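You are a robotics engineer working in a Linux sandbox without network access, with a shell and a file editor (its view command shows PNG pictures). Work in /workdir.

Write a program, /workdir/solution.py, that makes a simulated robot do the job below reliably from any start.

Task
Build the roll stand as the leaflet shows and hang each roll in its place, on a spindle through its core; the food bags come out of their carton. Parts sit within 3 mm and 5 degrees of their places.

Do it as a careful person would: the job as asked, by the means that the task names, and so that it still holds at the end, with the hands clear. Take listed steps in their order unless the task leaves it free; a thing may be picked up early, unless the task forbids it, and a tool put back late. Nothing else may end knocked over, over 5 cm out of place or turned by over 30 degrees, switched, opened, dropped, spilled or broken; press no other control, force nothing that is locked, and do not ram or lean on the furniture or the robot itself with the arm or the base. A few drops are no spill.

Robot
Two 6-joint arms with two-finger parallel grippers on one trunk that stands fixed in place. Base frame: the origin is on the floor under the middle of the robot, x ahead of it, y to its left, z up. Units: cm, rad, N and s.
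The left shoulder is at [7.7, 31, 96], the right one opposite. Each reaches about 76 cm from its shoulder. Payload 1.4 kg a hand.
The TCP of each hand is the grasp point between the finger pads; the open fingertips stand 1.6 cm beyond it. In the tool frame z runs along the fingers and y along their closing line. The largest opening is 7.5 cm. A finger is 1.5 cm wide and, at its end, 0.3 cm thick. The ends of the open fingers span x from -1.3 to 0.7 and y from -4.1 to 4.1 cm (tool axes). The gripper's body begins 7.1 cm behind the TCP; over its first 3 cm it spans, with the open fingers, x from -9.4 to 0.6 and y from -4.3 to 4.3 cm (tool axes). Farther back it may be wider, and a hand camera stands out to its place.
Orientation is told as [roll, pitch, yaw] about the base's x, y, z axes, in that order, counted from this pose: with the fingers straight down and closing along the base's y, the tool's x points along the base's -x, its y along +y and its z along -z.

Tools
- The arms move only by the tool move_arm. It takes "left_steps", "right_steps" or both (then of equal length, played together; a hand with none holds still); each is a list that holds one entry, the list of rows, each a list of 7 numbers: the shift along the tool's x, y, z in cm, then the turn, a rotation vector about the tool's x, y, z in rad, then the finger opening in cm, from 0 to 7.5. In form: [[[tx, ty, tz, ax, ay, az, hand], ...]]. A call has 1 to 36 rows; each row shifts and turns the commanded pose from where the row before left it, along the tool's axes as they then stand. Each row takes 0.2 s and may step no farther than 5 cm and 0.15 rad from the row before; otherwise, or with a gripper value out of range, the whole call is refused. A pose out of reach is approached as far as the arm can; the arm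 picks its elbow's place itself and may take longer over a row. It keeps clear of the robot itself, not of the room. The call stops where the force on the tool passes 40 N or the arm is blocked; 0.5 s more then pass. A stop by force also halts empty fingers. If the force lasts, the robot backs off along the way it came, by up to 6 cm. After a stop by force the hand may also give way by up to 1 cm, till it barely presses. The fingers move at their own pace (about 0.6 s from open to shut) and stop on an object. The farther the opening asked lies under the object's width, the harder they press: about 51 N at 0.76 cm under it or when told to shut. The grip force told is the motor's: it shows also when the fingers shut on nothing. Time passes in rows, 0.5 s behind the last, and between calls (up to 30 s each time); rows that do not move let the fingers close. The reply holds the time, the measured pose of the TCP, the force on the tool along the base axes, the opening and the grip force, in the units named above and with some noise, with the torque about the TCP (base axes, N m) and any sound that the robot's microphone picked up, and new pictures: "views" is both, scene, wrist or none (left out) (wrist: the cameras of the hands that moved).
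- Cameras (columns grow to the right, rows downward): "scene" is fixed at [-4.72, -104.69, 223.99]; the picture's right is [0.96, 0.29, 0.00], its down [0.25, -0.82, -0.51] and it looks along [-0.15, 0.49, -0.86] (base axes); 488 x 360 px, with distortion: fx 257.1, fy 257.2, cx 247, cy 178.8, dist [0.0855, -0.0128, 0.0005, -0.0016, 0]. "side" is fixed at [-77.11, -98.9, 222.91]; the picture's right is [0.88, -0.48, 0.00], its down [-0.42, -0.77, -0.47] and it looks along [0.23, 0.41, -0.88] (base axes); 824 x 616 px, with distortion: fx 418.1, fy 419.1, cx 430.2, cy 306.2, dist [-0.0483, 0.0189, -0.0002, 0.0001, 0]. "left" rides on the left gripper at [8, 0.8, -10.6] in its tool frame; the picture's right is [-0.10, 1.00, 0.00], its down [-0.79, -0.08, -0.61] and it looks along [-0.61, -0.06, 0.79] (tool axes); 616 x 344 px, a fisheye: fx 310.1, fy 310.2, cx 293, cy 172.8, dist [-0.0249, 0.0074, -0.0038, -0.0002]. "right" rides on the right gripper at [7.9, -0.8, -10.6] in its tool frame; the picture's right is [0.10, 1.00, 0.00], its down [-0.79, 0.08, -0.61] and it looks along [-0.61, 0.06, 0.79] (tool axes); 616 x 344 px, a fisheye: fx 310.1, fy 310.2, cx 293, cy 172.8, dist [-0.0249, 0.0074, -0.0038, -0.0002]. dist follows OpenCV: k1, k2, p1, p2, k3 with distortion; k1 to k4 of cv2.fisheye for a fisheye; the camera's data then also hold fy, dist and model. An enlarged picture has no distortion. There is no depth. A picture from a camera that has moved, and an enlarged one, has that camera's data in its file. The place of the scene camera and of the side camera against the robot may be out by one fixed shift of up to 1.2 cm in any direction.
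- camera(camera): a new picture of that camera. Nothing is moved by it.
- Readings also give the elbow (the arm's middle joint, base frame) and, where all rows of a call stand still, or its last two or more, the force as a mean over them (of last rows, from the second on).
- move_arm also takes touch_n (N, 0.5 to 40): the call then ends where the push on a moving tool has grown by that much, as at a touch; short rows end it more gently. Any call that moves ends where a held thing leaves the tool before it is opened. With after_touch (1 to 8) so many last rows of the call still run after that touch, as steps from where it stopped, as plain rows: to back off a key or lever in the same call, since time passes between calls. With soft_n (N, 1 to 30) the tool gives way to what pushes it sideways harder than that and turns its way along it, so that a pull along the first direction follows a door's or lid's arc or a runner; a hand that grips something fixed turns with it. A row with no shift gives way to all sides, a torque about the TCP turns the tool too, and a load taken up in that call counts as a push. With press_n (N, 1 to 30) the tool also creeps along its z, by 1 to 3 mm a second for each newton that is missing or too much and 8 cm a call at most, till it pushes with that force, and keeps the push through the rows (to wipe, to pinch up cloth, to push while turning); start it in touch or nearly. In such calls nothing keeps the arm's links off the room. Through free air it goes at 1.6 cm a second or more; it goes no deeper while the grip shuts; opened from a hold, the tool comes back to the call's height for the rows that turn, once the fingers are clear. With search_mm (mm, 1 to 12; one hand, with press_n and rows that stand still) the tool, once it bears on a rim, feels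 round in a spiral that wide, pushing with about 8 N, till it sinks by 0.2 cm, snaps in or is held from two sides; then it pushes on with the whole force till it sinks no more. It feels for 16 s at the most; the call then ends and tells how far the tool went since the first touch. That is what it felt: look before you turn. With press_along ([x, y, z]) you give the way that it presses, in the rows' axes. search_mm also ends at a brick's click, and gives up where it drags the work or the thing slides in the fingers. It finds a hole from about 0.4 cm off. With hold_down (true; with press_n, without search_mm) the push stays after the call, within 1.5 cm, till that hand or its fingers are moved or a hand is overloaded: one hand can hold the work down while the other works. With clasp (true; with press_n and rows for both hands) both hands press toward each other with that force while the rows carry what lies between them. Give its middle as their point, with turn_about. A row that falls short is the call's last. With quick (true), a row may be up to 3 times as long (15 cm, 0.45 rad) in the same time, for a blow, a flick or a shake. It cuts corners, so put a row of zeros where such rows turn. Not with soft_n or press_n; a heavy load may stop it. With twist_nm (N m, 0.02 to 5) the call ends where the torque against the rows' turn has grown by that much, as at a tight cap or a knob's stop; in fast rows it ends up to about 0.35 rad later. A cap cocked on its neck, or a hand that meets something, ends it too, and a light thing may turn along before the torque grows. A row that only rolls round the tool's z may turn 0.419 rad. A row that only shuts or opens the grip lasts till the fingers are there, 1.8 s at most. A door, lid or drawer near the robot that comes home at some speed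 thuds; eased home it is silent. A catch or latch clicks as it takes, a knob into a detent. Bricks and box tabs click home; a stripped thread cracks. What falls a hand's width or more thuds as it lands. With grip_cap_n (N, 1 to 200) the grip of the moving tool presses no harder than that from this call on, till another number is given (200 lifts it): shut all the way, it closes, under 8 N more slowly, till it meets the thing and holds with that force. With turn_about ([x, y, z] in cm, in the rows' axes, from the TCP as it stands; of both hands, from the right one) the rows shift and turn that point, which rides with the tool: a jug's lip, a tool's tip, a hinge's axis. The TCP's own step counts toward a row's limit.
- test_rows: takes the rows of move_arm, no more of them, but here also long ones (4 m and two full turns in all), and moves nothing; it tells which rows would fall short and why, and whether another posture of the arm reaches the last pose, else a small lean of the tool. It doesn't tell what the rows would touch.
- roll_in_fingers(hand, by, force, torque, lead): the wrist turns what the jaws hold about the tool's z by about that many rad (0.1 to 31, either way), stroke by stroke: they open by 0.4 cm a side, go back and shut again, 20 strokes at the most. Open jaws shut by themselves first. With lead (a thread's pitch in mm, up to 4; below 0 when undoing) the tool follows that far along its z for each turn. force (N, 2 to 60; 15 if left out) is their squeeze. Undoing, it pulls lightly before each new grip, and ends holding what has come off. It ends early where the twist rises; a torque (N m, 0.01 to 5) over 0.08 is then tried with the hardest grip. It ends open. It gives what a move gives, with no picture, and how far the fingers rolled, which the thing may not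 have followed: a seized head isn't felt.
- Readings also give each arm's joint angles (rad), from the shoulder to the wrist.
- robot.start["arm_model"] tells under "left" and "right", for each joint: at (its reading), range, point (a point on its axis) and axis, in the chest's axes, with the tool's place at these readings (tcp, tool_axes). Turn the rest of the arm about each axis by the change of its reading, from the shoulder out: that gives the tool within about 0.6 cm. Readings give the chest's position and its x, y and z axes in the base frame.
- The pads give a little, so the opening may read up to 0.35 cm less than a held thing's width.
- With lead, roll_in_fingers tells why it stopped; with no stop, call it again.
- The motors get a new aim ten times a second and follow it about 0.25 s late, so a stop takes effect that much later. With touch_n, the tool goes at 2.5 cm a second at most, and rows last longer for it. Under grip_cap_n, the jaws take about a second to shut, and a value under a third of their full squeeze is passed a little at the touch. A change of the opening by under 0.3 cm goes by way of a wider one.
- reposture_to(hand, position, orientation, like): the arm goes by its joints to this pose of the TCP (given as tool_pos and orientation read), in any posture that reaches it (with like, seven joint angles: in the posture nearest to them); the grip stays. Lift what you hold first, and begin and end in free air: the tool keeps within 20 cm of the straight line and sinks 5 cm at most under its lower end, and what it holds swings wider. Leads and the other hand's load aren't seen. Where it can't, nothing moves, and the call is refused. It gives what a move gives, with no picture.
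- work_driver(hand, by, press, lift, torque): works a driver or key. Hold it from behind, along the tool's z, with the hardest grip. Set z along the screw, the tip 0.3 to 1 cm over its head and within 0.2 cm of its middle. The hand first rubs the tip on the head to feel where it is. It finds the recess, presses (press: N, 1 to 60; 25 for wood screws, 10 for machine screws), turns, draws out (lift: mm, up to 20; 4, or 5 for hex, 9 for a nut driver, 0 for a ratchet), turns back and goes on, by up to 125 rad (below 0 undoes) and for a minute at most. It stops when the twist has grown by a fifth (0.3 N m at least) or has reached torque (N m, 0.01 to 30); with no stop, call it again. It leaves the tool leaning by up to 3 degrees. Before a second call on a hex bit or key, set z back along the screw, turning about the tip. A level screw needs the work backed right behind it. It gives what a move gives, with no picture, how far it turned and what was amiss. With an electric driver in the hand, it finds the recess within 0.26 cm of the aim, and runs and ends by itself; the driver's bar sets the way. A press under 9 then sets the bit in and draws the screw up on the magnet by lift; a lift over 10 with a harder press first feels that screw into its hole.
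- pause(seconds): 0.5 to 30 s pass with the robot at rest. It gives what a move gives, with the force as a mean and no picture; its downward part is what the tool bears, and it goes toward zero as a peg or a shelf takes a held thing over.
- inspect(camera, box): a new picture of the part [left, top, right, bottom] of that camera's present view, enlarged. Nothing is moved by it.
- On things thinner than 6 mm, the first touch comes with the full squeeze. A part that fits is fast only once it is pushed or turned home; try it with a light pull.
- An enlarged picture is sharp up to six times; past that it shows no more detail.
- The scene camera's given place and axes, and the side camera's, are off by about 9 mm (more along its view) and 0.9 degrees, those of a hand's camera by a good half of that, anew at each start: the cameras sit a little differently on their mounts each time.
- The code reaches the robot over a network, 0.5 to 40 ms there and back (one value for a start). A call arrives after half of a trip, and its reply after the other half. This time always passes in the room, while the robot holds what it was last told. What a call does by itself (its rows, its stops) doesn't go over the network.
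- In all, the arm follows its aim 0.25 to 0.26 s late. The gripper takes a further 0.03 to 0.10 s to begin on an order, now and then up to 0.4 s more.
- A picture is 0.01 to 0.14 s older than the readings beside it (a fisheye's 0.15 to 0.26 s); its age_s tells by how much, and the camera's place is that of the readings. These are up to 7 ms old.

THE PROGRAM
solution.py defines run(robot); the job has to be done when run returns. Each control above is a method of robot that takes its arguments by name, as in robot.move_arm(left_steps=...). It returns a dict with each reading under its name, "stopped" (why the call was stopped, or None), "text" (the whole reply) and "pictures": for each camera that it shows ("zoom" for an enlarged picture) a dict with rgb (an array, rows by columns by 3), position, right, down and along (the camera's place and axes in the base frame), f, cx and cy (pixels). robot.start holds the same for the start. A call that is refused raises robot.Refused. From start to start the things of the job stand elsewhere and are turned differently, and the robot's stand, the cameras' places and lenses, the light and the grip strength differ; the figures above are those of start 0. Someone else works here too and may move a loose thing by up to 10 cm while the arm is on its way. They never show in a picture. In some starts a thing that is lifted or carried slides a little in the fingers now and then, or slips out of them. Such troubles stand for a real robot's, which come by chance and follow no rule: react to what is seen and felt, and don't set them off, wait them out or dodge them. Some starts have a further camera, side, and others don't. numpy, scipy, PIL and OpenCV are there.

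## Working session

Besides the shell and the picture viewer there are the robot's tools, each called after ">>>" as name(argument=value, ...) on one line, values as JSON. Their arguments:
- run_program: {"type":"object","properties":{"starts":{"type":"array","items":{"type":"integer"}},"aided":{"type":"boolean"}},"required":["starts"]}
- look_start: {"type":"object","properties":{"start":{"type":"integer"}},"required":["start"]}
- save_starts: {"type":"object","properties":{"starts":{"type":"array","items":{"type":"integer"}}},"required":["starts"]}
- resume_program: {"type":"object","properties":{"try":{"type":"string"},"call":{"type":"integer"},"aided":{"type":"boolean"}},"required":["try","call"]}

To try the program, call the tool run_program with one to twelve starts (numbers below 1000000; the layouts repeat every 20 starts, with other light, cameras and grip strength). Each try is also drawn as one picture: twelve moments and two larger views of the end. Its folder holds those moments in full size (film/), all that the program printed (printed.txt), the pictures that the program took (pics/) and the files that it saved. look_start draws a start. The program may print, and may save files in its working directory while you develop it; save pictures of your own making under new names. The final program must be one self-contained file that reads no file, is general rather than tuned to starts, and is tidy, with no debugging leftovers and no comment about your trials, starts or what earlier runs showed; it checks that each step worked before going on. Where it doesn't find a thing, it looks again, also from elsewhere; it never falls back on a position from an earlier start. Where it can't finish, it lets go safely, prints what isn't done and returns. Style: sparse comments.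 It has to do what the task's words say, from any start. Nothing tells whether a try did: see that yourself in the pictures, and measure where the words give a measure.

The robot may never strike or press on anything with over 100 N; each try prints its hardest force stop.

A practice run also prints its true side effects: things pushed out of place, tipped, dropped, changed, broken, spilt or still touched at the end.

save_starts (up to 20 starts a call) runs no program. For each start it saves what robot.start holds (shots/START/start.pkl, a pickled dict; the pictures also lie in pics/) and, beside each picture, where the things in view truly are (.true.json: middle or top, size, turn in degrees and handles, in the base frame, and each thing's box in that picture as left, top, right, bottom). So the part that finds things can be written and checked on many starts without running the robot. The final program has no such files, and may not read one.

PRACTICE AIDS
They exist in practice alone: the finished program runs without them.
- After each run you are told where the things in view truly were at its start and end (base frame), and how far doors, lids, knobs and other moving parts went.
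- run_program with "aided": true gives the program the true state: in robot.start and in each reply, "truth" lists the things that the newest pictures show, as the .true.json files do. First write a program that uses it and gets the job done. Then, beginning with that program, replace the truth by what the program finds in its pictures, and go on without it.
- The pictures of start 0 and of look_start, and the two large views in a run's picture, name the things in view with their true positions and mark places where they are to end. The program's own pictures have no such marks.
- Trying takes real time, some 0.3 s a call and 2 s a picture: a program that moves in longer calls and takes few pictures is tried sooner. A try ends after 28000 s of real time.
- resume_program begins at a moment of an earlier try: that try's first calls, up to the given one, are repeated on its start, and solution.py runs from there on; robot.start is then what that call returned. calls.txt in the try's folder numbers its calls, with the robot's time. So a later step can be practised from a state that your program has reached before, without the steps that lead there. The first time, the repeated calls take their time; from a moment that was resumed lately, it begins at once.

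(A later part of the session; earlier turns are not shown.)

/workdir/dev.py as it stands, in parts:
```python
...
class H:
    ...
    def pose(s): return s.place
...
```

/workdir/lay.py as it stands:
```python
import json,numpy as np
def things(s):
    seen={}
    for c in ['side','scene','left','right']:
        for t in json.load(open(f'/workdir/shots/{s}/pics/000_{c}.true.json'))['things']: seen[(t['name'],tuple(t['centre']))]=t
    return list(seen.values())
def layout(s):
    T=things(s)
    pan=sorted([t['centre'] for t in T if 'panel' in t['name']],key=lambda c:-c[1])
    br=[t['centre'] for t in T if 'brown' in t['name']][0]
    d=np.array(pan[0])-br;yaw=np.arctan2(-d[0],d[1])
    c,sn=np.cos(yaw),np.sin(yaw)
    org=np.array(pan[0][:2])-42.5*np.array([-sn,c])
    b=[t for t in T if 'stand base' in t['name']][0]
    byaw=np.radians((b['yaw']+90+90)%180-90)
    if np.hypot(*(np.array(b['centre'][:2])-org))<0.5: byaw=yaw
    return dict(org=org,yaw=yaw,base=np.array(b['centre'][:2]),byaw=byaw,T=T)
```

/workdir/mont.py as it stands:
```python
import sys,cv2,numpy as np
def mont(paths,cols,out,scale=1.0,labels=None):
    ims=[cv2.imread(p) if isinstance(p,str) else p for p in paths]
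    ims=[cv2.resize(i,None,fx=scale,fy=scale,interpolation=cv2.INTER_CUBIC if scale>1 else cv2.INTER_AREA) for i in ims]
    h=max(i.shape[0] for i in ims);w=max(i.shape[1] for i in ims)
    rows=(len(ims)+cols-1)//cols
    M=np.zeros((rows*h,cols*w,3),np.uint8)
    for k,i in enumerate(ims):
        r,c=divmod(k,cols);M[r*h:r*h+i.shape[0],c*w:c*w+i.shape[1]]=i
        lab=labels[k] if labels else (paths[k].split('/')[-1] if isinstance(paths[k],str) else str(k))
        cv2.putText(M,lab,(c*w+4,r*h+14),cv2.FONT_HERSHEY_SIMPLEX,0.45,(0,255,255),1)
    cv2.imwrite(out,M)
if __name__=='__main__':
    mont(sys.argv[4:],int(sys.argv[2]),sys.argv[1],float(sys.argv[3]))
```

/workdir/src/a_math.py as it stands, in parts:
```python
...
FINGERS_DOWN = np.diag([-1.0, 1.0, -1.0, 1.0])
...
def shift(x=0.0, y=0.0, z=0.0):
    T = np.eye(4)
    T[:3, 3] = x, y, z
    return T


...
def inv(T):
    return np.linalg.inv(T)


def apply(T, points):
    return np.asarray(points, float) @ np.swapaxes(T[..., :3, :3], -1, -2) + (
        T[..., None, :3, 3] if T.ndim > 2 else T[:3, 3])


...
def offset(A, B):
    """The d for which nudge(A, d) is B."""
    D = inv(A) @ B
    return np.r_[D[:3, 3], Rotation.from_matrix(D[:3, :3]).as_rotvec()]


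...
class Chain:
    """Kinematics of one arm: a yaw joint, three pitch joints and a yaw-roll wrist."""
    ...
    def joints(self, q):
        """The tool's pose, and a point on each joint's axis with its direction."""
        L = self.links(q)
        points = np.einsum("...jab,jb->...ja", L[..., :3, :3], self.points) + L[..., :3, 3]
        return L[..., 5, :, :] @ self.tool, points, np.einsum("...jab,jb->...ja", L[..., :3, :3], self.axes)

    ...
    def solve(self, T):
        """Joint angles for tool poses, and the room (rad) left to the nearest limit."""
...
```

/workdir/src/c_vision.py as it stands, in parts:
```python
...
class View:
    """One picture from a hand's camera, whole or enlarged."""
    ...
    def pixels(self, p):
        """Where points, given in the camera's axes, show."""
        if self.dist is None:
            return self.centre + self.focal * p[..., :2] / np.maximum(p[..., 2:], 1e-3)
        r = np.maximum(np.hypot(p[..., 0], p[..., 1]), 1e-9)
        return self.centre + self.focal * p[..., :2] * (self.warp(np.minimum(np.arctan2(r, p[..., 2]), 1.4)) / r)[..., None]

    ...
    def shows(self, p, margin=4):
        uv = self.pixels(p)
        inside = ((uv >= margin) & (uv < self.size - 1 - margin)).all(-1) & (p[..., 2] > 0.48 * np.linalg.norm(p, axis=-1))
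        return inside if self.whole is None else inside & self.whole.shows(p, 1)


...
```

```bash
cd /workdir && cat > t_p3.py <<'EOF'
from dev import *
import re
from scipy.optimize import least_squares,differential_evolution
PR=[]
for s in (20,23,26,33):
    C=pickle.load(open(f'runs/009_start{s}/cal.pkl','rb'));PR+=C['probe']
T=np.array([p['T'] for p in PR]);bad=np.array(['short' in p['r']['text'] for p in PR])
hand=np.vstack([box(-9.4,.6,-4.3,4.3,-10.1,-6),box(-1,.5,-4,4,1.5,1.6),box(-4.5,-4.3,-4.3,4.3,-10,-6),box(.5,.6,-1,1,-10,-6),box(-9.4,-9.3,-1,1,-10,-6)])
HP=apply(T,hand)
def dist(P,xf,zt,zb,yw,r,zp):
    g=np.stack([P[...,0]-xf,P[...,2]-zt,zb-P[...,2],abs(P[...,1])-yw],-1)
    d1=np.linalg.norm(np.maximum(g,0),axis=-1)+np.minimum(g.max(-1),0)
    g=np.stack([np.hypot(P[...,0]-6,P[...,1]+30)-r,P[...,2]-zp,zb-P[...,2]],-1)
    d2=np.linalg.norm(np.maximum(g,0),axis=-1)+np.minimum(g.max(-1),0)
    return np.minimum(d1,d2)
def clear(x):
    c=apply(T,[[x[6],-.8,x[7]]])[:,0]
    return np.minimum(dist(HP,*x[:6]).min(1),dist(c,*x[:6])-x[8])
f=lambda x:np.sum(np.clip(np.where(bad,1,-1)*clear(x)+.3,0,2))
s=differential_evolution(f,[(10,20),(80,90),(70,83),(38,48),(3,8),(92,104),(6,12),(-15,-9),(1,5)],seed=0,maxiter=150,polish=False)
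print(s.x,s.fun);c=clear(s.x);w=(c<0)!=bad;print(w.sum(),c[w],T[w,:3,3])
EOF
python3 t_p3.py
```

```text
[ 16.4   85.74  79.19  44.39   6.14 101.64   8.95 -11.37   1.03] 15.610726269920566
12 [-2.83  0.21 -0.27  3.02 -2.92 -0.54  0.12 -0.33  1.52 -0.06  0.35  0.98] [[ 13.3  -45.93  82.6 ]
 [ 16.88 -16.92  82.84]
 [ 21.4  -33.25  80.56]
 [ 11.     1.68  90.99]
 [ 13.48 -45.32  83.27]
 [ 12.2  -13.74  88.61]
 [ 20.06 -20.14  87.39]
 [ 16.63 -45.09  81.63]
 [ 18.01  -3.84  83.08]
 [ 20.9  -13.06  78.1 ]
 [ 24.31 -20.89  76.41]
 [ 17.18  -9.63  82.6 ]]
```

```bash
cd /workdir && cat > tab2.py <<'EOF'
from lay import *
for s in range(20):
    L=layout(s);o=L['org'];c,sn=np.cos(L['yaw']),np.sin(L['yaw']);out=f"{s:2d} org {o[0]:.0f},{o[1]:.0f} yaw {np.degrees(L['yaw']):.0f} "
    nom={'brown':(0,-18.8),'blue':(0,-26.1),'silver':(0,-33.4),'white':(-5.4,-40.7),'opened':(0.3,-40.7),'roll stand base':(0,0)}
    for t in L['T']:
        d=np.array(t['centre'][:2])-o;b=np.array([c*d[0]+sn*d[1],-sn*d[0]+c*d[1]])
        for k,v in nom.items():
            if t['name'].startswith(k):
                dy=(t['yaw']-np.degrees(L['yaw'])+(90 if k in('opened','roll stand base') else 0)+90)%180-90
                if np.linalg.norm(b-v)>.6 or abs(dy)>2: out+=f"| {k[-6:]} b({b[0]:.1f},{b[1]:.1f}) z{t['centre'][2]} dyaw {dy:.0f} "
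        if 'spindle' in t['name'] and (b[1]>30 or abs(b[0])>.6): out+=f"| spindle b({b[0]:.1f},{b[1]:.1f}) yaw {t['yaw']} "
    print(out)
EOF
python3 tab2.py
```

```text
 0 org 56,0 yaw 0 
 1 org 43,6 yaw 3 | silver b(-4.7,-33.4) z76.5 dyaw -1 
 2 org 47,-8 yaw 3 | spindle b(1.0,50.6) yaw 2.0 
 3 org 52,2 yaw 2 
 4 org 43,-1 yaw 2 | white b(-9.0,-48.7) z75.5 dyaw -11 
 5 org 46,2 yaw -1 | d base b(-0.3,2.6) z76.1 dyaw -1 
 6 org 46,8 yaw 0 | white b(-11.0,-52.3) z75.5 dyaw -7 
 7 org 52,-14 yaw 1 | white b(-8.0,-50.3) z75.6 dyaw 1 
 8 org 48,-3 yaw -2 | white b(-2.4,-51.5) z75.6 dyaw -8 
 9 org 35,11 yaw 0 | blue b(7.3,-25.9) z76.5 dyaw 1 
10 org 41,-13 yaw -0 | white b(-14.9,-39.5) z76.7 dyaw 88 | blue b(4.5,-26.5) z76.5 dyaw 10 
11 org 51,11 yaw -2 | white b(-4.8,-51.5) z75.5 dyaw -13 
12 org 46,12 yaw -2 | silver b(7.3,-33.8) z76.5 dyaw -0 
13 org 52,2 yaw 2 | white b(-8.1,-51.9) z75.5 dyaw -7 
14 org 47,-5 yaw -1 | d base b(-3.1,0.7) z76.1 dyaw -1 | silver b(-4.3,-33.3) z76.5 dyaw 1 
15 org 51,-7 yaw 3 | d base b(-3.6,0.9) z76.1 dyaw -89 | spindle b(7.9,51.8) yaw 165.0 
16 org 45,-2 yaw -0 | blue b(-2.9,-30.9) z76.5 dyaw -16 | silver b(-4.1,-51.6) z75.3 dyaw -10 
17 org 54,0 yaw -0 | white b(1.0,-47.9) z75.5 dyaw 5 | blue b(6.4,-26.4) z76.5 dyaw 0 | silver b(-6.5,-33.1) z76.5 dyaw 6 
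18 org 51,3 yaw 3 
19 org 34,-5 yaw -0 | white b(-14.6,-41.3) z76.7 dyaw -86 | silver b(-0.6,-48.1) z75.3 dyaw -5 
```

```bash
cd /workdir && cat > t_plat.py <<'EOF'
from dev import *
F=pickle.load(open('calfit.pkl','rb'))
ims=[];c=[]
for s in (3,4,12):
    L=pickle.load(open(f'runs/008_start{s}/cal.pkl','rb'))['log']
    for i,l in enumerate(L):
        r=F[s][i];v=View(l['pic'],H(r['true'],r['mount']))
        p=apply(inv(v.pose),np.c_[np.full(40,15),np.linspace(-44,44,40),np.full(40,82)]);c.append((v.shows(p).sum(),s,i,v))
c.sort(key=lambda t:-t[0])
for n,s,i,v in c[:6]:
    im=cv2.resize((255*(v.rgb[...,::-1]/255)**.5).astype(np.uint8),None,fx=1.6,fy=1.6,interpolation=cv2.INTER_CUBIC)
    for (x,z),col in (((15,85),(0,255,255)),((15,80),(0,0,255))):
        p=apply(inv(v.pose),np.c_[np.full(45,x),np.linspace(-44,44,45),np.full(45,z)])
        for u in v.pixels(p)[v.shows(p)]: cv2.circle(im,tuple((u*1.6).astype(int)),2,col,-1)
    ims.append(im);print(s,i,v.pose[:3,3])
mont(ims,2,'v/a.png')
EOF
python3 t_plat.py
```

```text
12 41 [21.54 43.22 99.99]
12 33 [ 33.21  40.77 108.16]
12 39 [ 31.44  37.77 103.57]
12 27 [ 25.46  32.46 102.12]
4 40 [ 16.84  30.81 100.11]
4 42 [ 27.6  30.5 105.6]
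```

View /workdir/v/a.png

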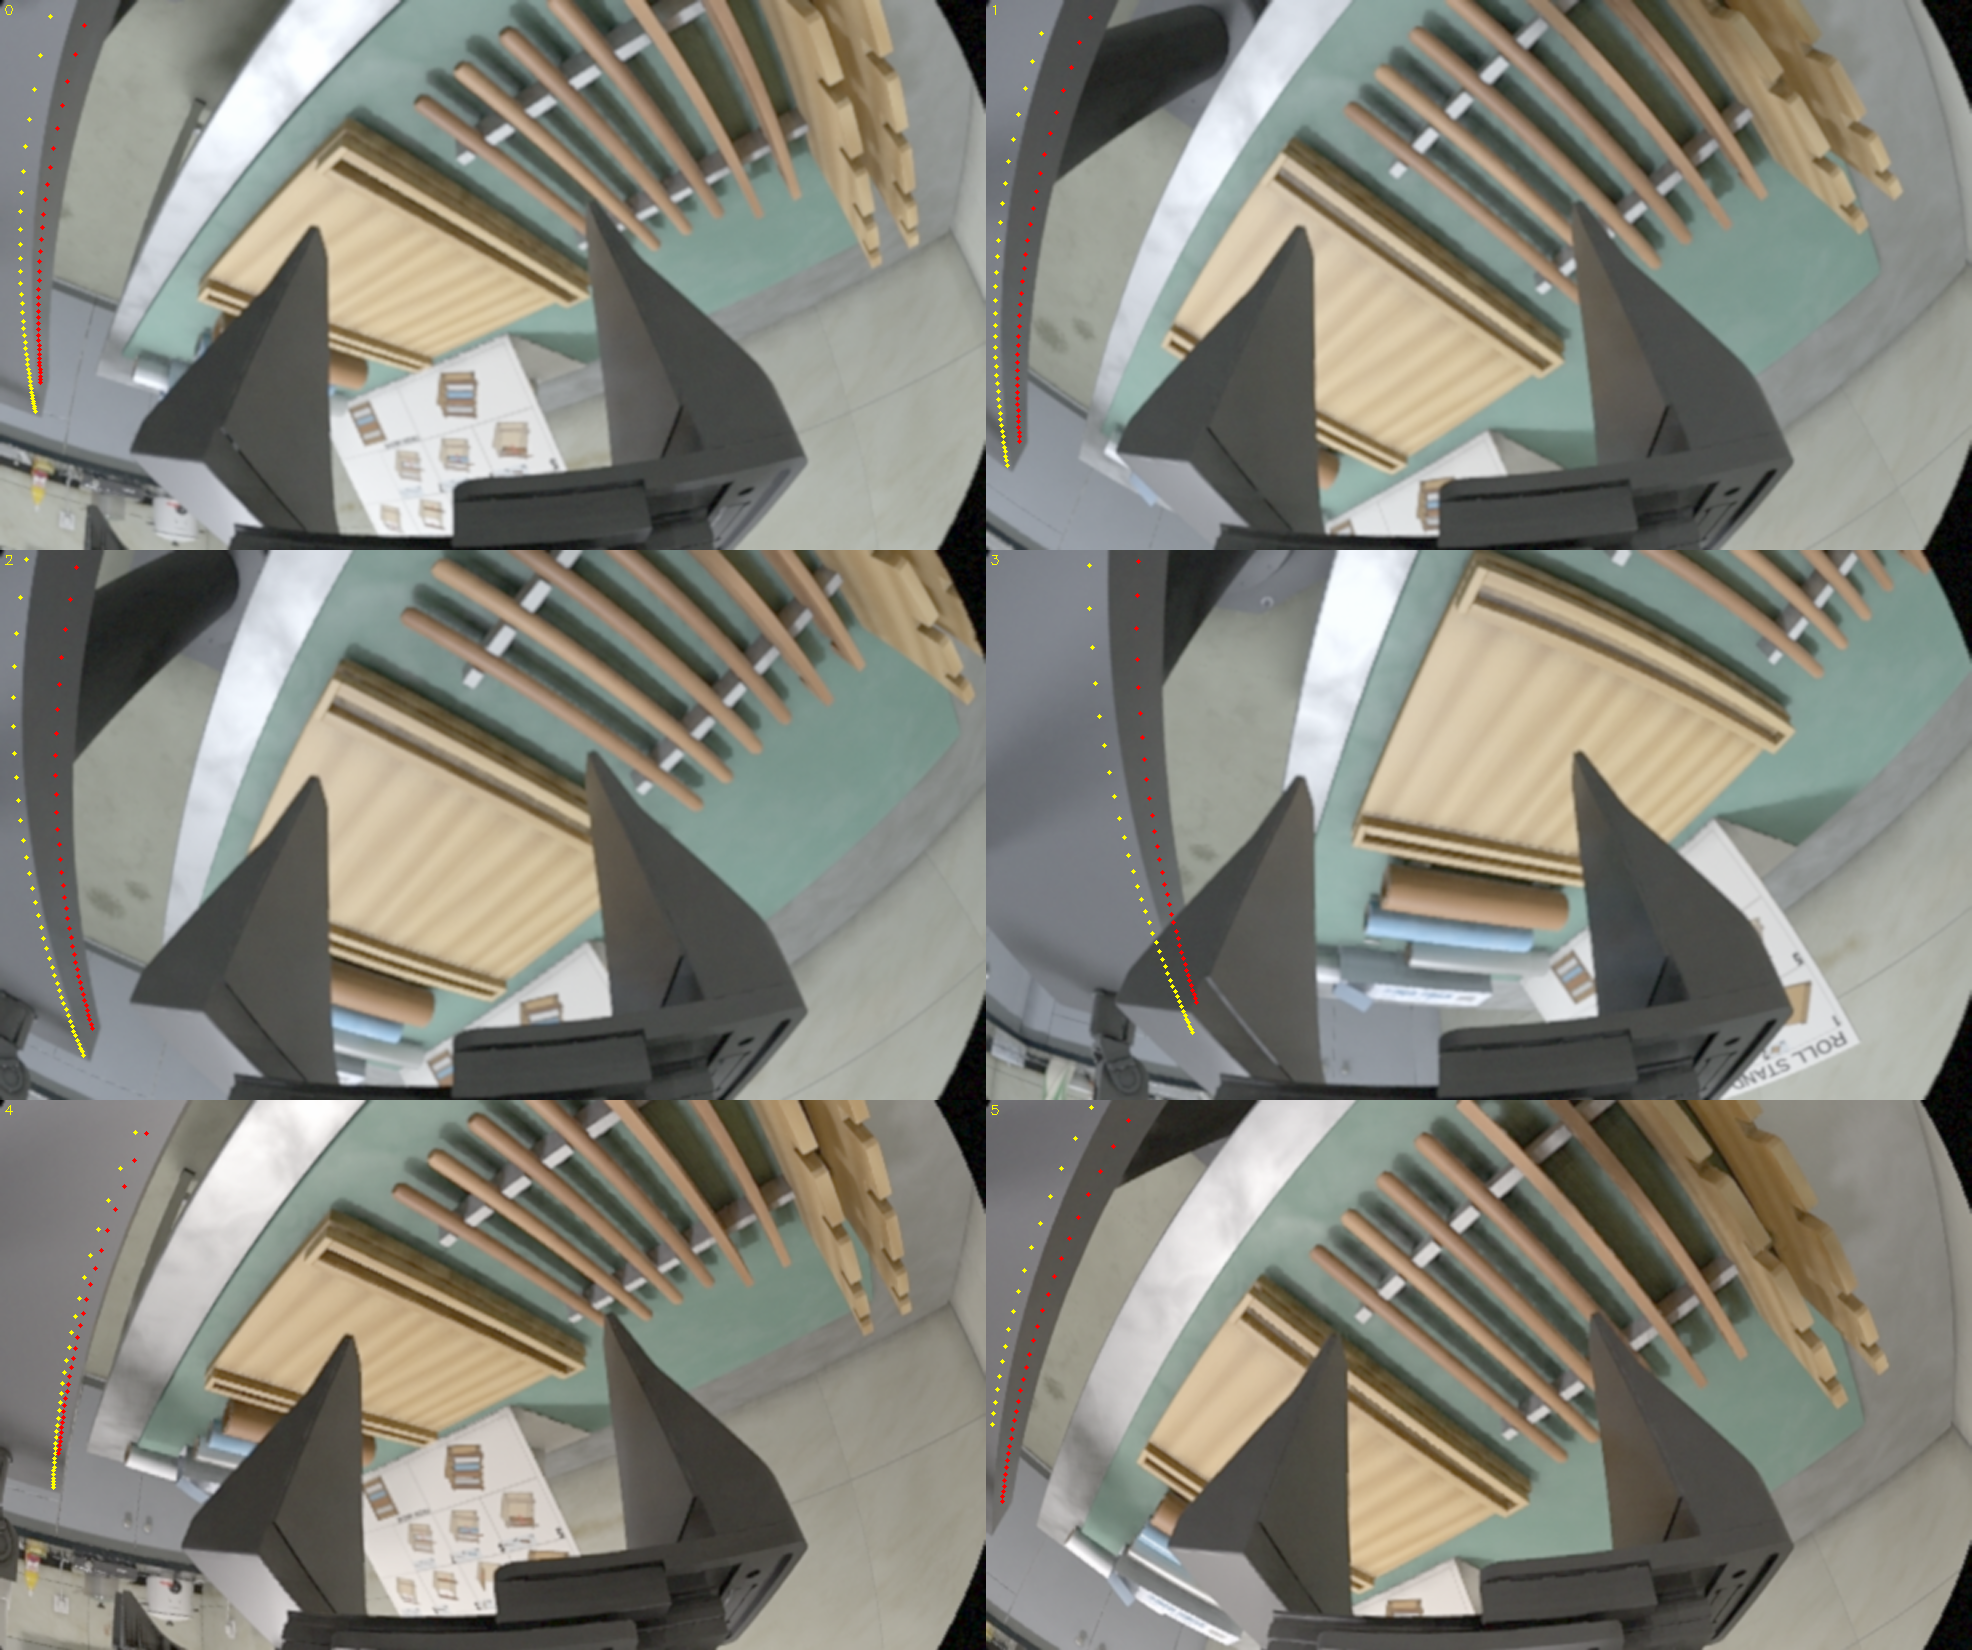

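```bash
cd /workdir
cat > t_err.py <<'EOF'
from dev import *
F=pickle.load(open('calfit.pkl','rb'))
for s in (3,4,12):
  C=pickle.load(open(f'runs/008_start{s}/cal.pkl','rb'))
  for h in('left','right'):
    ch=Chain(C['model'][h],np.array([0,0,96.]));R=[r for i,r in enumerate(F[s]) if r['h']==h and i not in(2,3,4,5,23,24,25,26) and r['sup'][1]>.7]
    T=np.array([r['T'] for r in R]);q=ch.solve(T)[0];qc=ch.solve(np.array([r['cmd'] for r in R]))[0]
    E=np.array([offset(r['T'],r['true']) for r in R])
    _,pts,ax=ch.joints(q);Rt=T[:,:3,:3]
    J=np.concatenate([np.cross(ax,T[:,None,:3,3]-pts)@Rt,ax@Rt],-1)  # n,6 joints,6
    com=(T[:,:3,3]+pts[:,5])/2
    g=np.einsum('njd,njd->nj',ax,np.cross(com[:,None]-pts,[0,0,-1]))/40
    W=np.concatenate([np.concatenate([np.eye(3)[None]@Rt,np.zeros((len(T),3,3))],-1),np.concatenate([np.cross(np.eye(3)[None],(T[:,:3,3]-[6,30 if h=='left' else -30,96])[:,None])@Rt,np.eye(3)[None]@Rt],-1)],1)
    I=np.tile(np.eye(6),(len(T),1,1));sc=np.array([1,1,1,.03,.03,.03])[None,:,None]
    d=qc-q
    if s==3: print('cmd-q deg\n',np.degrees(d).T.round(2),'\ng\n',g.T[1:4].round(2))
    base=[J*.02,I*sc*.5,W*sc*.5]
    sets={'const':[I*sc],'offs':base,'+grav':base+[J*g[...,None]*.02],'+lash':base+[J*g[...,None]*.02,J*np.tanh((d-np.median(d,0))/.002)[...,None]*.003],
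      '+gain':base+[J*g[...,None]*.02,J*(q-q.mean(0))[...,None]*.01],'+sin':base+[J*g[...,None]*.02,J*(q-q.mean(0))[...,None]*.01,J*np.sin(2*q)[...,None]*.005,J*np.cos(2*q)[...,None]*.005]}
    N=np.diag(np.r_[.05,.05,.05,np.radians([.1,.1,.1])]**2)
    out=''
    for name,B in sets.items():
        A=np.concatenate(B,1).transpose(0,2,1);res=[]
        for k in range(len(T)):
            m=[i for i in range(len(T)) if i!=k];Wi=[np.linalg.inv(R[i]['cov']*4+N) for i in m]
            x=np.linalg.solve(np.eye(A.shape[2])+sum(A[i].T@w@A[i] for i,w in zip(m,Wi)),sum(A[i].T@w@E[i] for i,w in zip(m,Wi)))
            res.append(E[k]-A[k]@x)
        res=np.array(res);out+=f" {name} {np.sqrt((res[:,:3]**2).sum(1).mean()):.2f}cm {np.degrees(np.sqrt((res[:,3:]**2).sum(1).mean())):.2f}°"
        if name=='+grav': xs=x
    print(s,h,out);print('    joint offs',np.degrees(xs[:6]*.02),'grav',np.degrees(xs[18:24]*.02))
EOF
python3 t_err.py
```

```text
cmd-q deg
 [[ 0.04  0.18  0.14  0.05  0.13  0.22 -0.05 -0.16 -0.18  0.01 -0.12  0.34 -0.22 -0.07 -0.22  0.34 -0.05 -0.43]
 [ 0.05  0.35  0.35 -0.34  0.29 -0.16 -0.3   0.64  0.71 -0.34  0.37  0.1  -0.48 -0.33  0.42 -0.3   0.04  0.15]
 [-0.67 -0.34 -0.36  0.17 -1.15 -0.13 -0.   -0.77 -1.26  0.27 -0.47 -0.78 -0.1   0.04 -0.48 -0.15 -0.16 -0.55]
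 [ 0.41 -0.2   0.14  0.01  1.22  0.32 -0.02  0.4   0.63 -0.37  0.47  0.53  0.09 -0.18  0.25  0.1   0.24  0.98]
 [-0.23  0.17  0.02 -0.13 -0.52  0.4  -0.11  0.4  -0.42 -0.11  0.25  0.31 -0.28 -0.61 -0.18  0.15 -0.24 -0.04]
 [-0.08  0.17  0.16 -0.05 -0.2   0.28  0.09  0.31  0.16 -0.37 -0.32  0.33 -0.31 -0.15  0.19  0.02 -0.36 -0.09]] 
g
 [[ 0.6   0.8   0.93  0.7   0.77  0.79  0.76  0.89  1.17  0.84  0.92  0.9   0.79  0.8   0.98  0.79  0.88  0.61]
 [ 0.58  0.71  0.68  0.7   0.71  0.66  0.78  0.74  0.66  0.79  0.59  0.58  0.61  0.74  0.66  0.67  0.64  0.59]
 [-0.05  0.08  0.05  0.09  0.08  0.03  0.16  0.12  0.04  0.17 -0.03 -0.05 -0.02  0.13  0.04  0.04  0.01 -0.05]]
3 left  const 0.22cm 0.86° offs 0.15cm 0.31° +grav 0.15cm 0.26° +lash 0.14cm 0.24° +gain 0.16cm 0.28° +sin 0.16cm 0.27°
    joint offs [ 0.11 -0.24  0.42 -1.11  0.33  0.68] grav [ 0.    0.35 -0.2   0.69  2.   -0.36]
cmd-q deg
 [[-0.3   0.22  0.1  -0.26 -0.41  0.36  0.16 -0.06  0.19 -0.05  0.03 -0.33 -0.14  0.14 -0.28 -0.06  0.02 -0.18]
 [-0.    0.11  0.11 -0.85 -0.16  0.37  0.4   0.18 -0.29  0.34  0.74 -0.09  0.14 -0.01  0.46 -0.24 -0.15 -0.43]
 [-0.39  0.26 -0.08  1.01  0.03 -0.48 -0.7   0.32  0.1  -0.25 -0.73  0.07 -0.21  0.08 -0.36 -0.12  0.14  0.15]
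 [ 0.54 -0.21  0.16 -0.75  0.01  0.37  0.43 -0.07 -0.11  0.06  0.53 -0.27  0.14 -0.26 -0.13  0.07 -0.21  0.55]
 [-0.05 -0.16  0.27  0.03 -0.44  0.62  0.29  0.4  -0.07  0.48  0.1   0.31 -0.2   0.34 -0.13  0.23 -0.42 -0.18]
 [-0.19  0.11 -0.26  0.13 -0.6   0.5  -0.11  0.19 -0.22 -0.08  0.21 -0.4  -0.31 -0.05 -0.68  0.11 -0.24 -0.53]] 
g
 [[ 0.6   0.87  0.99  0.75  0.65  0.72  0.99  1.13  0.9   1.    0.98  0.82  0.61  0.78  0.86  0.87  0.84  0.61]
 [ 0.58  0.76  0.72  0.65  0.73  0.68  0.7   0.66  0.67  0.75  0.58  0.71  0.67  0.66  0.66  0.67  0.7   0.58]
 [-0.05  0.15  0.1   0.03  0.1   0.05  0.07  0.03  0.05  0.12 -0.05  0.11  0.04  0.05  0.05  0.05  0.07 -0.05]]
3 right  const 0.71cm 2.08° offs 0.17cm 0.27° +grav 0.16cm 0.23° +lash 0.15cm 0.22° +gain 0.16cm 0.24° +sin 0.14cm 0.24°
    joint offs [ 0.04 -0.72  0.67  2.03  0.13  0.56] grav [0.   0.46 0.56 0.53 1.   0.08]
4 left  const 0.28cm 0.80° offs 0.11cm 0.23° +grav 0.11cm 0.21° +lash 0.09cm 0.20° +gain 0.11cm 0.22° +sin 0.12cm 0.22°
    joint offs [-0.27 -0.2   0.36 -0.62 -1.39 -0.46] grav [0.   0.37 0.09 0.43 1.22 0.03]
4 right  const 0.56cm 1.62° offs 0.15cm 0.32° +grav 0.13cm 0.24° +lash 0.13cm 0.22° +gain 0.14cm 0.24° +sin 0.13cm 0.25°
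    joint offs [ 0.21 -0.16 -0.37 -1.3   0.64  0.52] grav [ 0.    0.56  0.18 -0.06  1.71  0.02]
12 left  const 0.61cm 2.25° offs 0.16cm 0.28° +grav 0.17cm 0.23° +lash 0.15cm 0.20° +gain 0.17cm 0.22° +sin 0.15cm 0.21°
    joint offs [ 0.38  0.06  0.78  2.45  1.41 -0.86] grav [ 0.    0.26  0.59 -0.09  1.91  0.47]
12 right  const 0.31cm 0.78° offs 0.15cm 0.20° +grav 0.16cm 0.20° +lash 0.14cm 0.20° +gain 0.16cm 0.21° +sin 0.14cm 0.21°
    joint offs [-0.08  0.22 -0.23 -0.23  0.02  0.48] grav [ 0.    0.36 -0.2   0.58  0.46  0.18]
```

```bash
cd /workdir && cat src/a_math.py > solution.py && cat >> solution.py <<'EOF'
import pickle
def rpy(p,o):
    T=shift(*p);T[:3,:3]=Rotation.from_euler('xyz',o).as_matrix();return T@FINGERS_DOWN
def run(robot):
    s=robot.start;log=[]
    ch={h:Chain(s['arm_model'][h],np.array([0,0,96.])) for h in('left','right')}
    cmd={h:rpy(s[h+'_tool_pos'],s[h+'_orientation']) for h in ch}
    rng=np.random.default_rng(0)
    def go(Q,n,idle):
        a={}
        for h in ch:
            P=ch[h].pose(np.linspace(ch[h].solve(cmd[h])[0],Q[h],n+1)[1:])
            a[h+'_steps']=[[[*map(float,offset(x,y)),7.5] for x,y in zip([cmd[h],*P[:-1]],P)]+[[0]*6+[7.5]]*idle];cmd[h]=P[-1]
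        r=robot.move_arm(**a);rec(r,'move')
    def rec(r,k): log.append(dict(k=k,t=r['t'],text=r['text'][:0],**{h:(ch[h].solve(cmd[h])[0],ch[h].solve(rpy(r[h+'_tool_pos'],r[h+'_orientation']))[0],r[h+'_force'],r[h+'_joint angles']) for h in ch}))
    for x,y,p in((50,20,-.6),(34,25,-.1)):
        Q0={h:ch[h].solve(rpy([x,sg*y,95],[0,p,0]))[0] for h,sg in(('left',1),('right',-1))}
        go(Q0,14,0)
        for k in range(3): rec(robot.pause(seconds=1.0),'pause')
        Q={h:Q0[h].copy() for h in ch}
        for k in range(36):
            for h in ch: Q[h]=Q0[h]+.7*(Q[h]-Q0[h])+np.radians(.5)*rng.normal(size=6)
            go(Q,2,k%2*2)
            if k%6==5: rec(robot.pause(seconds=1.0),'pause')
    pickle.dump(log,open('fr.pkl','wb'))
EOF
```

```text
(no output)
```

>>> run_program(starts=[40,58])

```text
start 40: the program ran to its end; ended at 117 s after 92 calls; force stops 0; side effects: none; picture: runs/010_start40/film.png
truly, at the start (base frame, cm): roll stand base middle [55.5, 0.2, 76.1], turned -90.0 degrees; slotted side panel middle [55.3, 42.7, 80.9], turned 0.0 degrees; notched tie rail middle [55.3, 35.1, 77.1], turned 0.0 degrees; slotted side panel middle [55.3, 38.9, 80.9], turned 0.0 degrees; notched tie rail middle [55.3, 31.3, 77.1], turned 0.0 degrees; roll spindle middle [55.4, 28.0, 76.5], turned 0.0 degrees; white food bag roll middle [50.2, -40.5, 77.0], turned 0.0 degrees; roll spindle middle [55.4, 24.7, 76.5], turned 0.0 degrees; blue cling film roll middle [55.7, -25.9, 76.5], turned 0.0 degrees; roll spindle middle [55.4, 21.4, 76.5], turned 0.0 degrees; brown baking paper roll middle [55.6, -18.6, 76.9], turned 0.0 degrees; roll spindle middle [55.4, 18.1, 76.5], turned 0.0 degrees; silver foil roll middle [55.7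, -33.2, 76.5], turned 0.0 degrees; opened carton middle [56.0, -40.5, 78.3], turned -90.0 degrees; green parts board middle [66.0, 0.3, 75.1], turned -90.0 degrees
truly, at the end (base frame, cm): roll stand base middle [55.5, 0.2, 76.1], turned -90.0 degrees; slotted side panel middle [55.3, 42.7, 80.9], turned 0.0 degrees; notched tie rail middle [55.3, 35.1, 77.1], turned 0.0 degrees; slotted side panel middle [55.3, 38.9, 80.9], turned 0.0 degrees; notched tie rail middle [55.3, 31.3, 77.1], turned 0.0 degrees; roll spindle middle [55.4, 28.0, 76.5], turned 0.0 degrees; white food bag roll middle [50.2, -40.5, 77.0], turned 0.0 degrees; roll spindle middle [55.4, 24.7, 76.5], turned 0.0 degrees; blue cling film roll middle [55.7, -25.9, 76.5], turned 0.0 degrees; roll spindle middle [55.4, 21.4, 76.5], turned 0.0 degrees; brown baking paper roll middle [55.6, -18.6, 76.9], turned 0.0 degrees; roll spindle middle [55.4, 18.1, 76.5], turned 0.0 degrees; silver foil roll middle [55.7, -33.2, 76.5], turned 0.0 degrees; opened carton middle [56.0, -40.5, 78.3], turned -90.0 degrees

start 58: the program ran to its end; ended at 115 s after 92 calls; force stops 0; side effects: none; picture: runs/010_start58/film.png
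truly, at the start (base frame, cm): roll stand base middle [51.2, 3.0, 76.1], turned -87.0 degrees; slotted side panel middle [48.8, 45.5, 80.9], turned 3.0 degrees; notched tie rail middle [49.2, 37.9, 77.1], turned 3.0 degrees; slotted side panel middle [49.0, 41.7, 80.9], turned 3.0 degrees; notched tie rail middle [49.4, 34.1, 77.1], turned 3.0 degrees; roll spindle middle [49.6, 30.8, 76.5], turned 3.0 degrees; white food bag roll middle [48.1, -37.9, 77.0], turned 3.0 degrees; roll spindle middle [49.8, 27.5, 76.5], turned 3.0 degrees; blue cling film roll middle [52.7, -23.0, 76.5], turned 3.0 degrees; roll spindle middle [50.0, 24.2, 76.5], turned 3.0 degrees; brown baking paper roll middle [52.3, -15.7, 76.9], turned 3.0 degrees; roll spindle middle [50.2, 20.9, 76.5], turned 3.0 degrees; silver foil roll middle [53.1, -30.3, 76.5], turned 3.0 degrees; opened carton middle [53.8, -37.6, 78.3], turned -87.0 degrees; green parts board middle [61.7, 3.6, 75.1], turned -87.0 degrees
truly, at the end (base frame, cm): roll stand base middle [51.2, 3.0, 76.1], turned -87.0 degrees; slotted side panel middle [48.8, 45.5, 80.9], turned 3.0 degrees; notched tie rail middle [49.2, 37.9, 77.1], turned 3.0 degrees; slotted side panel middle [49.0, 41.7, 80.9], turned 3.0 degrees; notched tie rail middle [49.4, 34.1, 77.1], turned 3.0 degrees; roll spindle middle [49.6, 30.8, 76.5], turned 3.0 degrees; white food bag roll middle [48.1, -37.9, 77.0], turned 3.0 degrees; roll spindle middle [49.8, 27.5, 76.5], turned 3.0 degrees; blue cling film roll middle [52.7, -23.0, 76.5], turned 3.0 degrees; roll spindle middle [50.0, 24.2, 76.5], turned 3.0 degrees; brown baking paper roll middle [52.3, -15.7, 76.9], turned 3.0 degrees; roll spindle middle [50.2, 20.9, 76.5], turned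 3.0 degrees; silver foil roll middle [53.1, -30.3, 76.5], turned 3.0 degrees; opened carton middle [53.8, -37.6, 78.3], turned -87.0 degrees; green parts board middle [61.7, 3.6, 75.1], turned -87.0 degrees
```

```bash
cd /workdir && cat > plot.py <<'EOF'
import cv2,numpy as np
def panel(series,w=480,h=300,title='',lines=True,xl=None,yl=None):
    im=np.full((h,w,3),255,np.uint8);cols=[(200,0,0),(0,0,220),(0,150,0),(0,140,255),(160,0,160),(0,0,0)]
    xs=np.concatenate([s[0] for s in series]);ys=np.concatenate([s[1] for s in series])
    x0,x1=xl or (xs.min(),xs.max());y0,y1=yl or (ys.min(),ys.max())
    f=lambda x,y:(int(35+(x-x0)/(x1-x0+1e-9)*(w-45)),int(h-20-(y-y0)/(y1-y0+1e-9)*(h-35)))
    if y0<0<y1: cv2.line(im,f(x0,0),f(x1,0),(200,200,200))
    if x0<0<x1: cv2.line(im,f(0,y0),f(0,y1),(200,200,200))
    for (x,y),c in zip(series,cols):
        P=[f(a,b) for a,b in zip(x,y)]
        for p in P: cv2.circle(im,p,2,c,-1)
        if lines:
            for a,b in zip(P,P[1:]): cv2.line(im,a,b,c,1,cv2.LINE_AA)
    for t,p in((f'{y1:.2f}',(0,20)),(f'{y0:.2f}',(0,h-20)),(f'{x0:.2f}',(30,h-4)),(f'{x1:.2f}',(w-45,h-4)),(title,(80,12))): cv2.putText(im,t,p,0,.4,(0,0,0))
    return im
EOF
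cat > t_fr.py <<'EOF'
from dev import *
from plot import panel
ims=[]
for s,h in ((40,'left'),(58,'right')):
    L=pickle.load(open(f'runs/010_start{s}/fr.pkl','rb'))
    C=np.degrees([l[h][0] for l in L]);Q=np.degrees([l[h][1] for l in L]);n=len(L)//2
    for j in range(6): ims.append(panel([(np.arange(n),C[:n,j]-C[0,j]),(np.arange(n),Q[:n,j]-C[0,j])],320,260,f'{s}{h} j{j}'))
    dQ=np.diff(Q,axis=0);E=(C-Q)[1:];m=np.abs(dQ).max(1)<5
    for j in range(6): ims.append(panel([(dQ[m,j][:n-1],E[m,j][:n-1]),(dQ[m,j][n:],E[m,j][n:])],320,260,'cmd-q vs dq',False,(-1.2,1.2),(-1.2,1.2)))
mont(ims,6,'v/a.png',labels=['']*len(ims))
EOF
python3 t_fr.py
```

```text
(no output)
```

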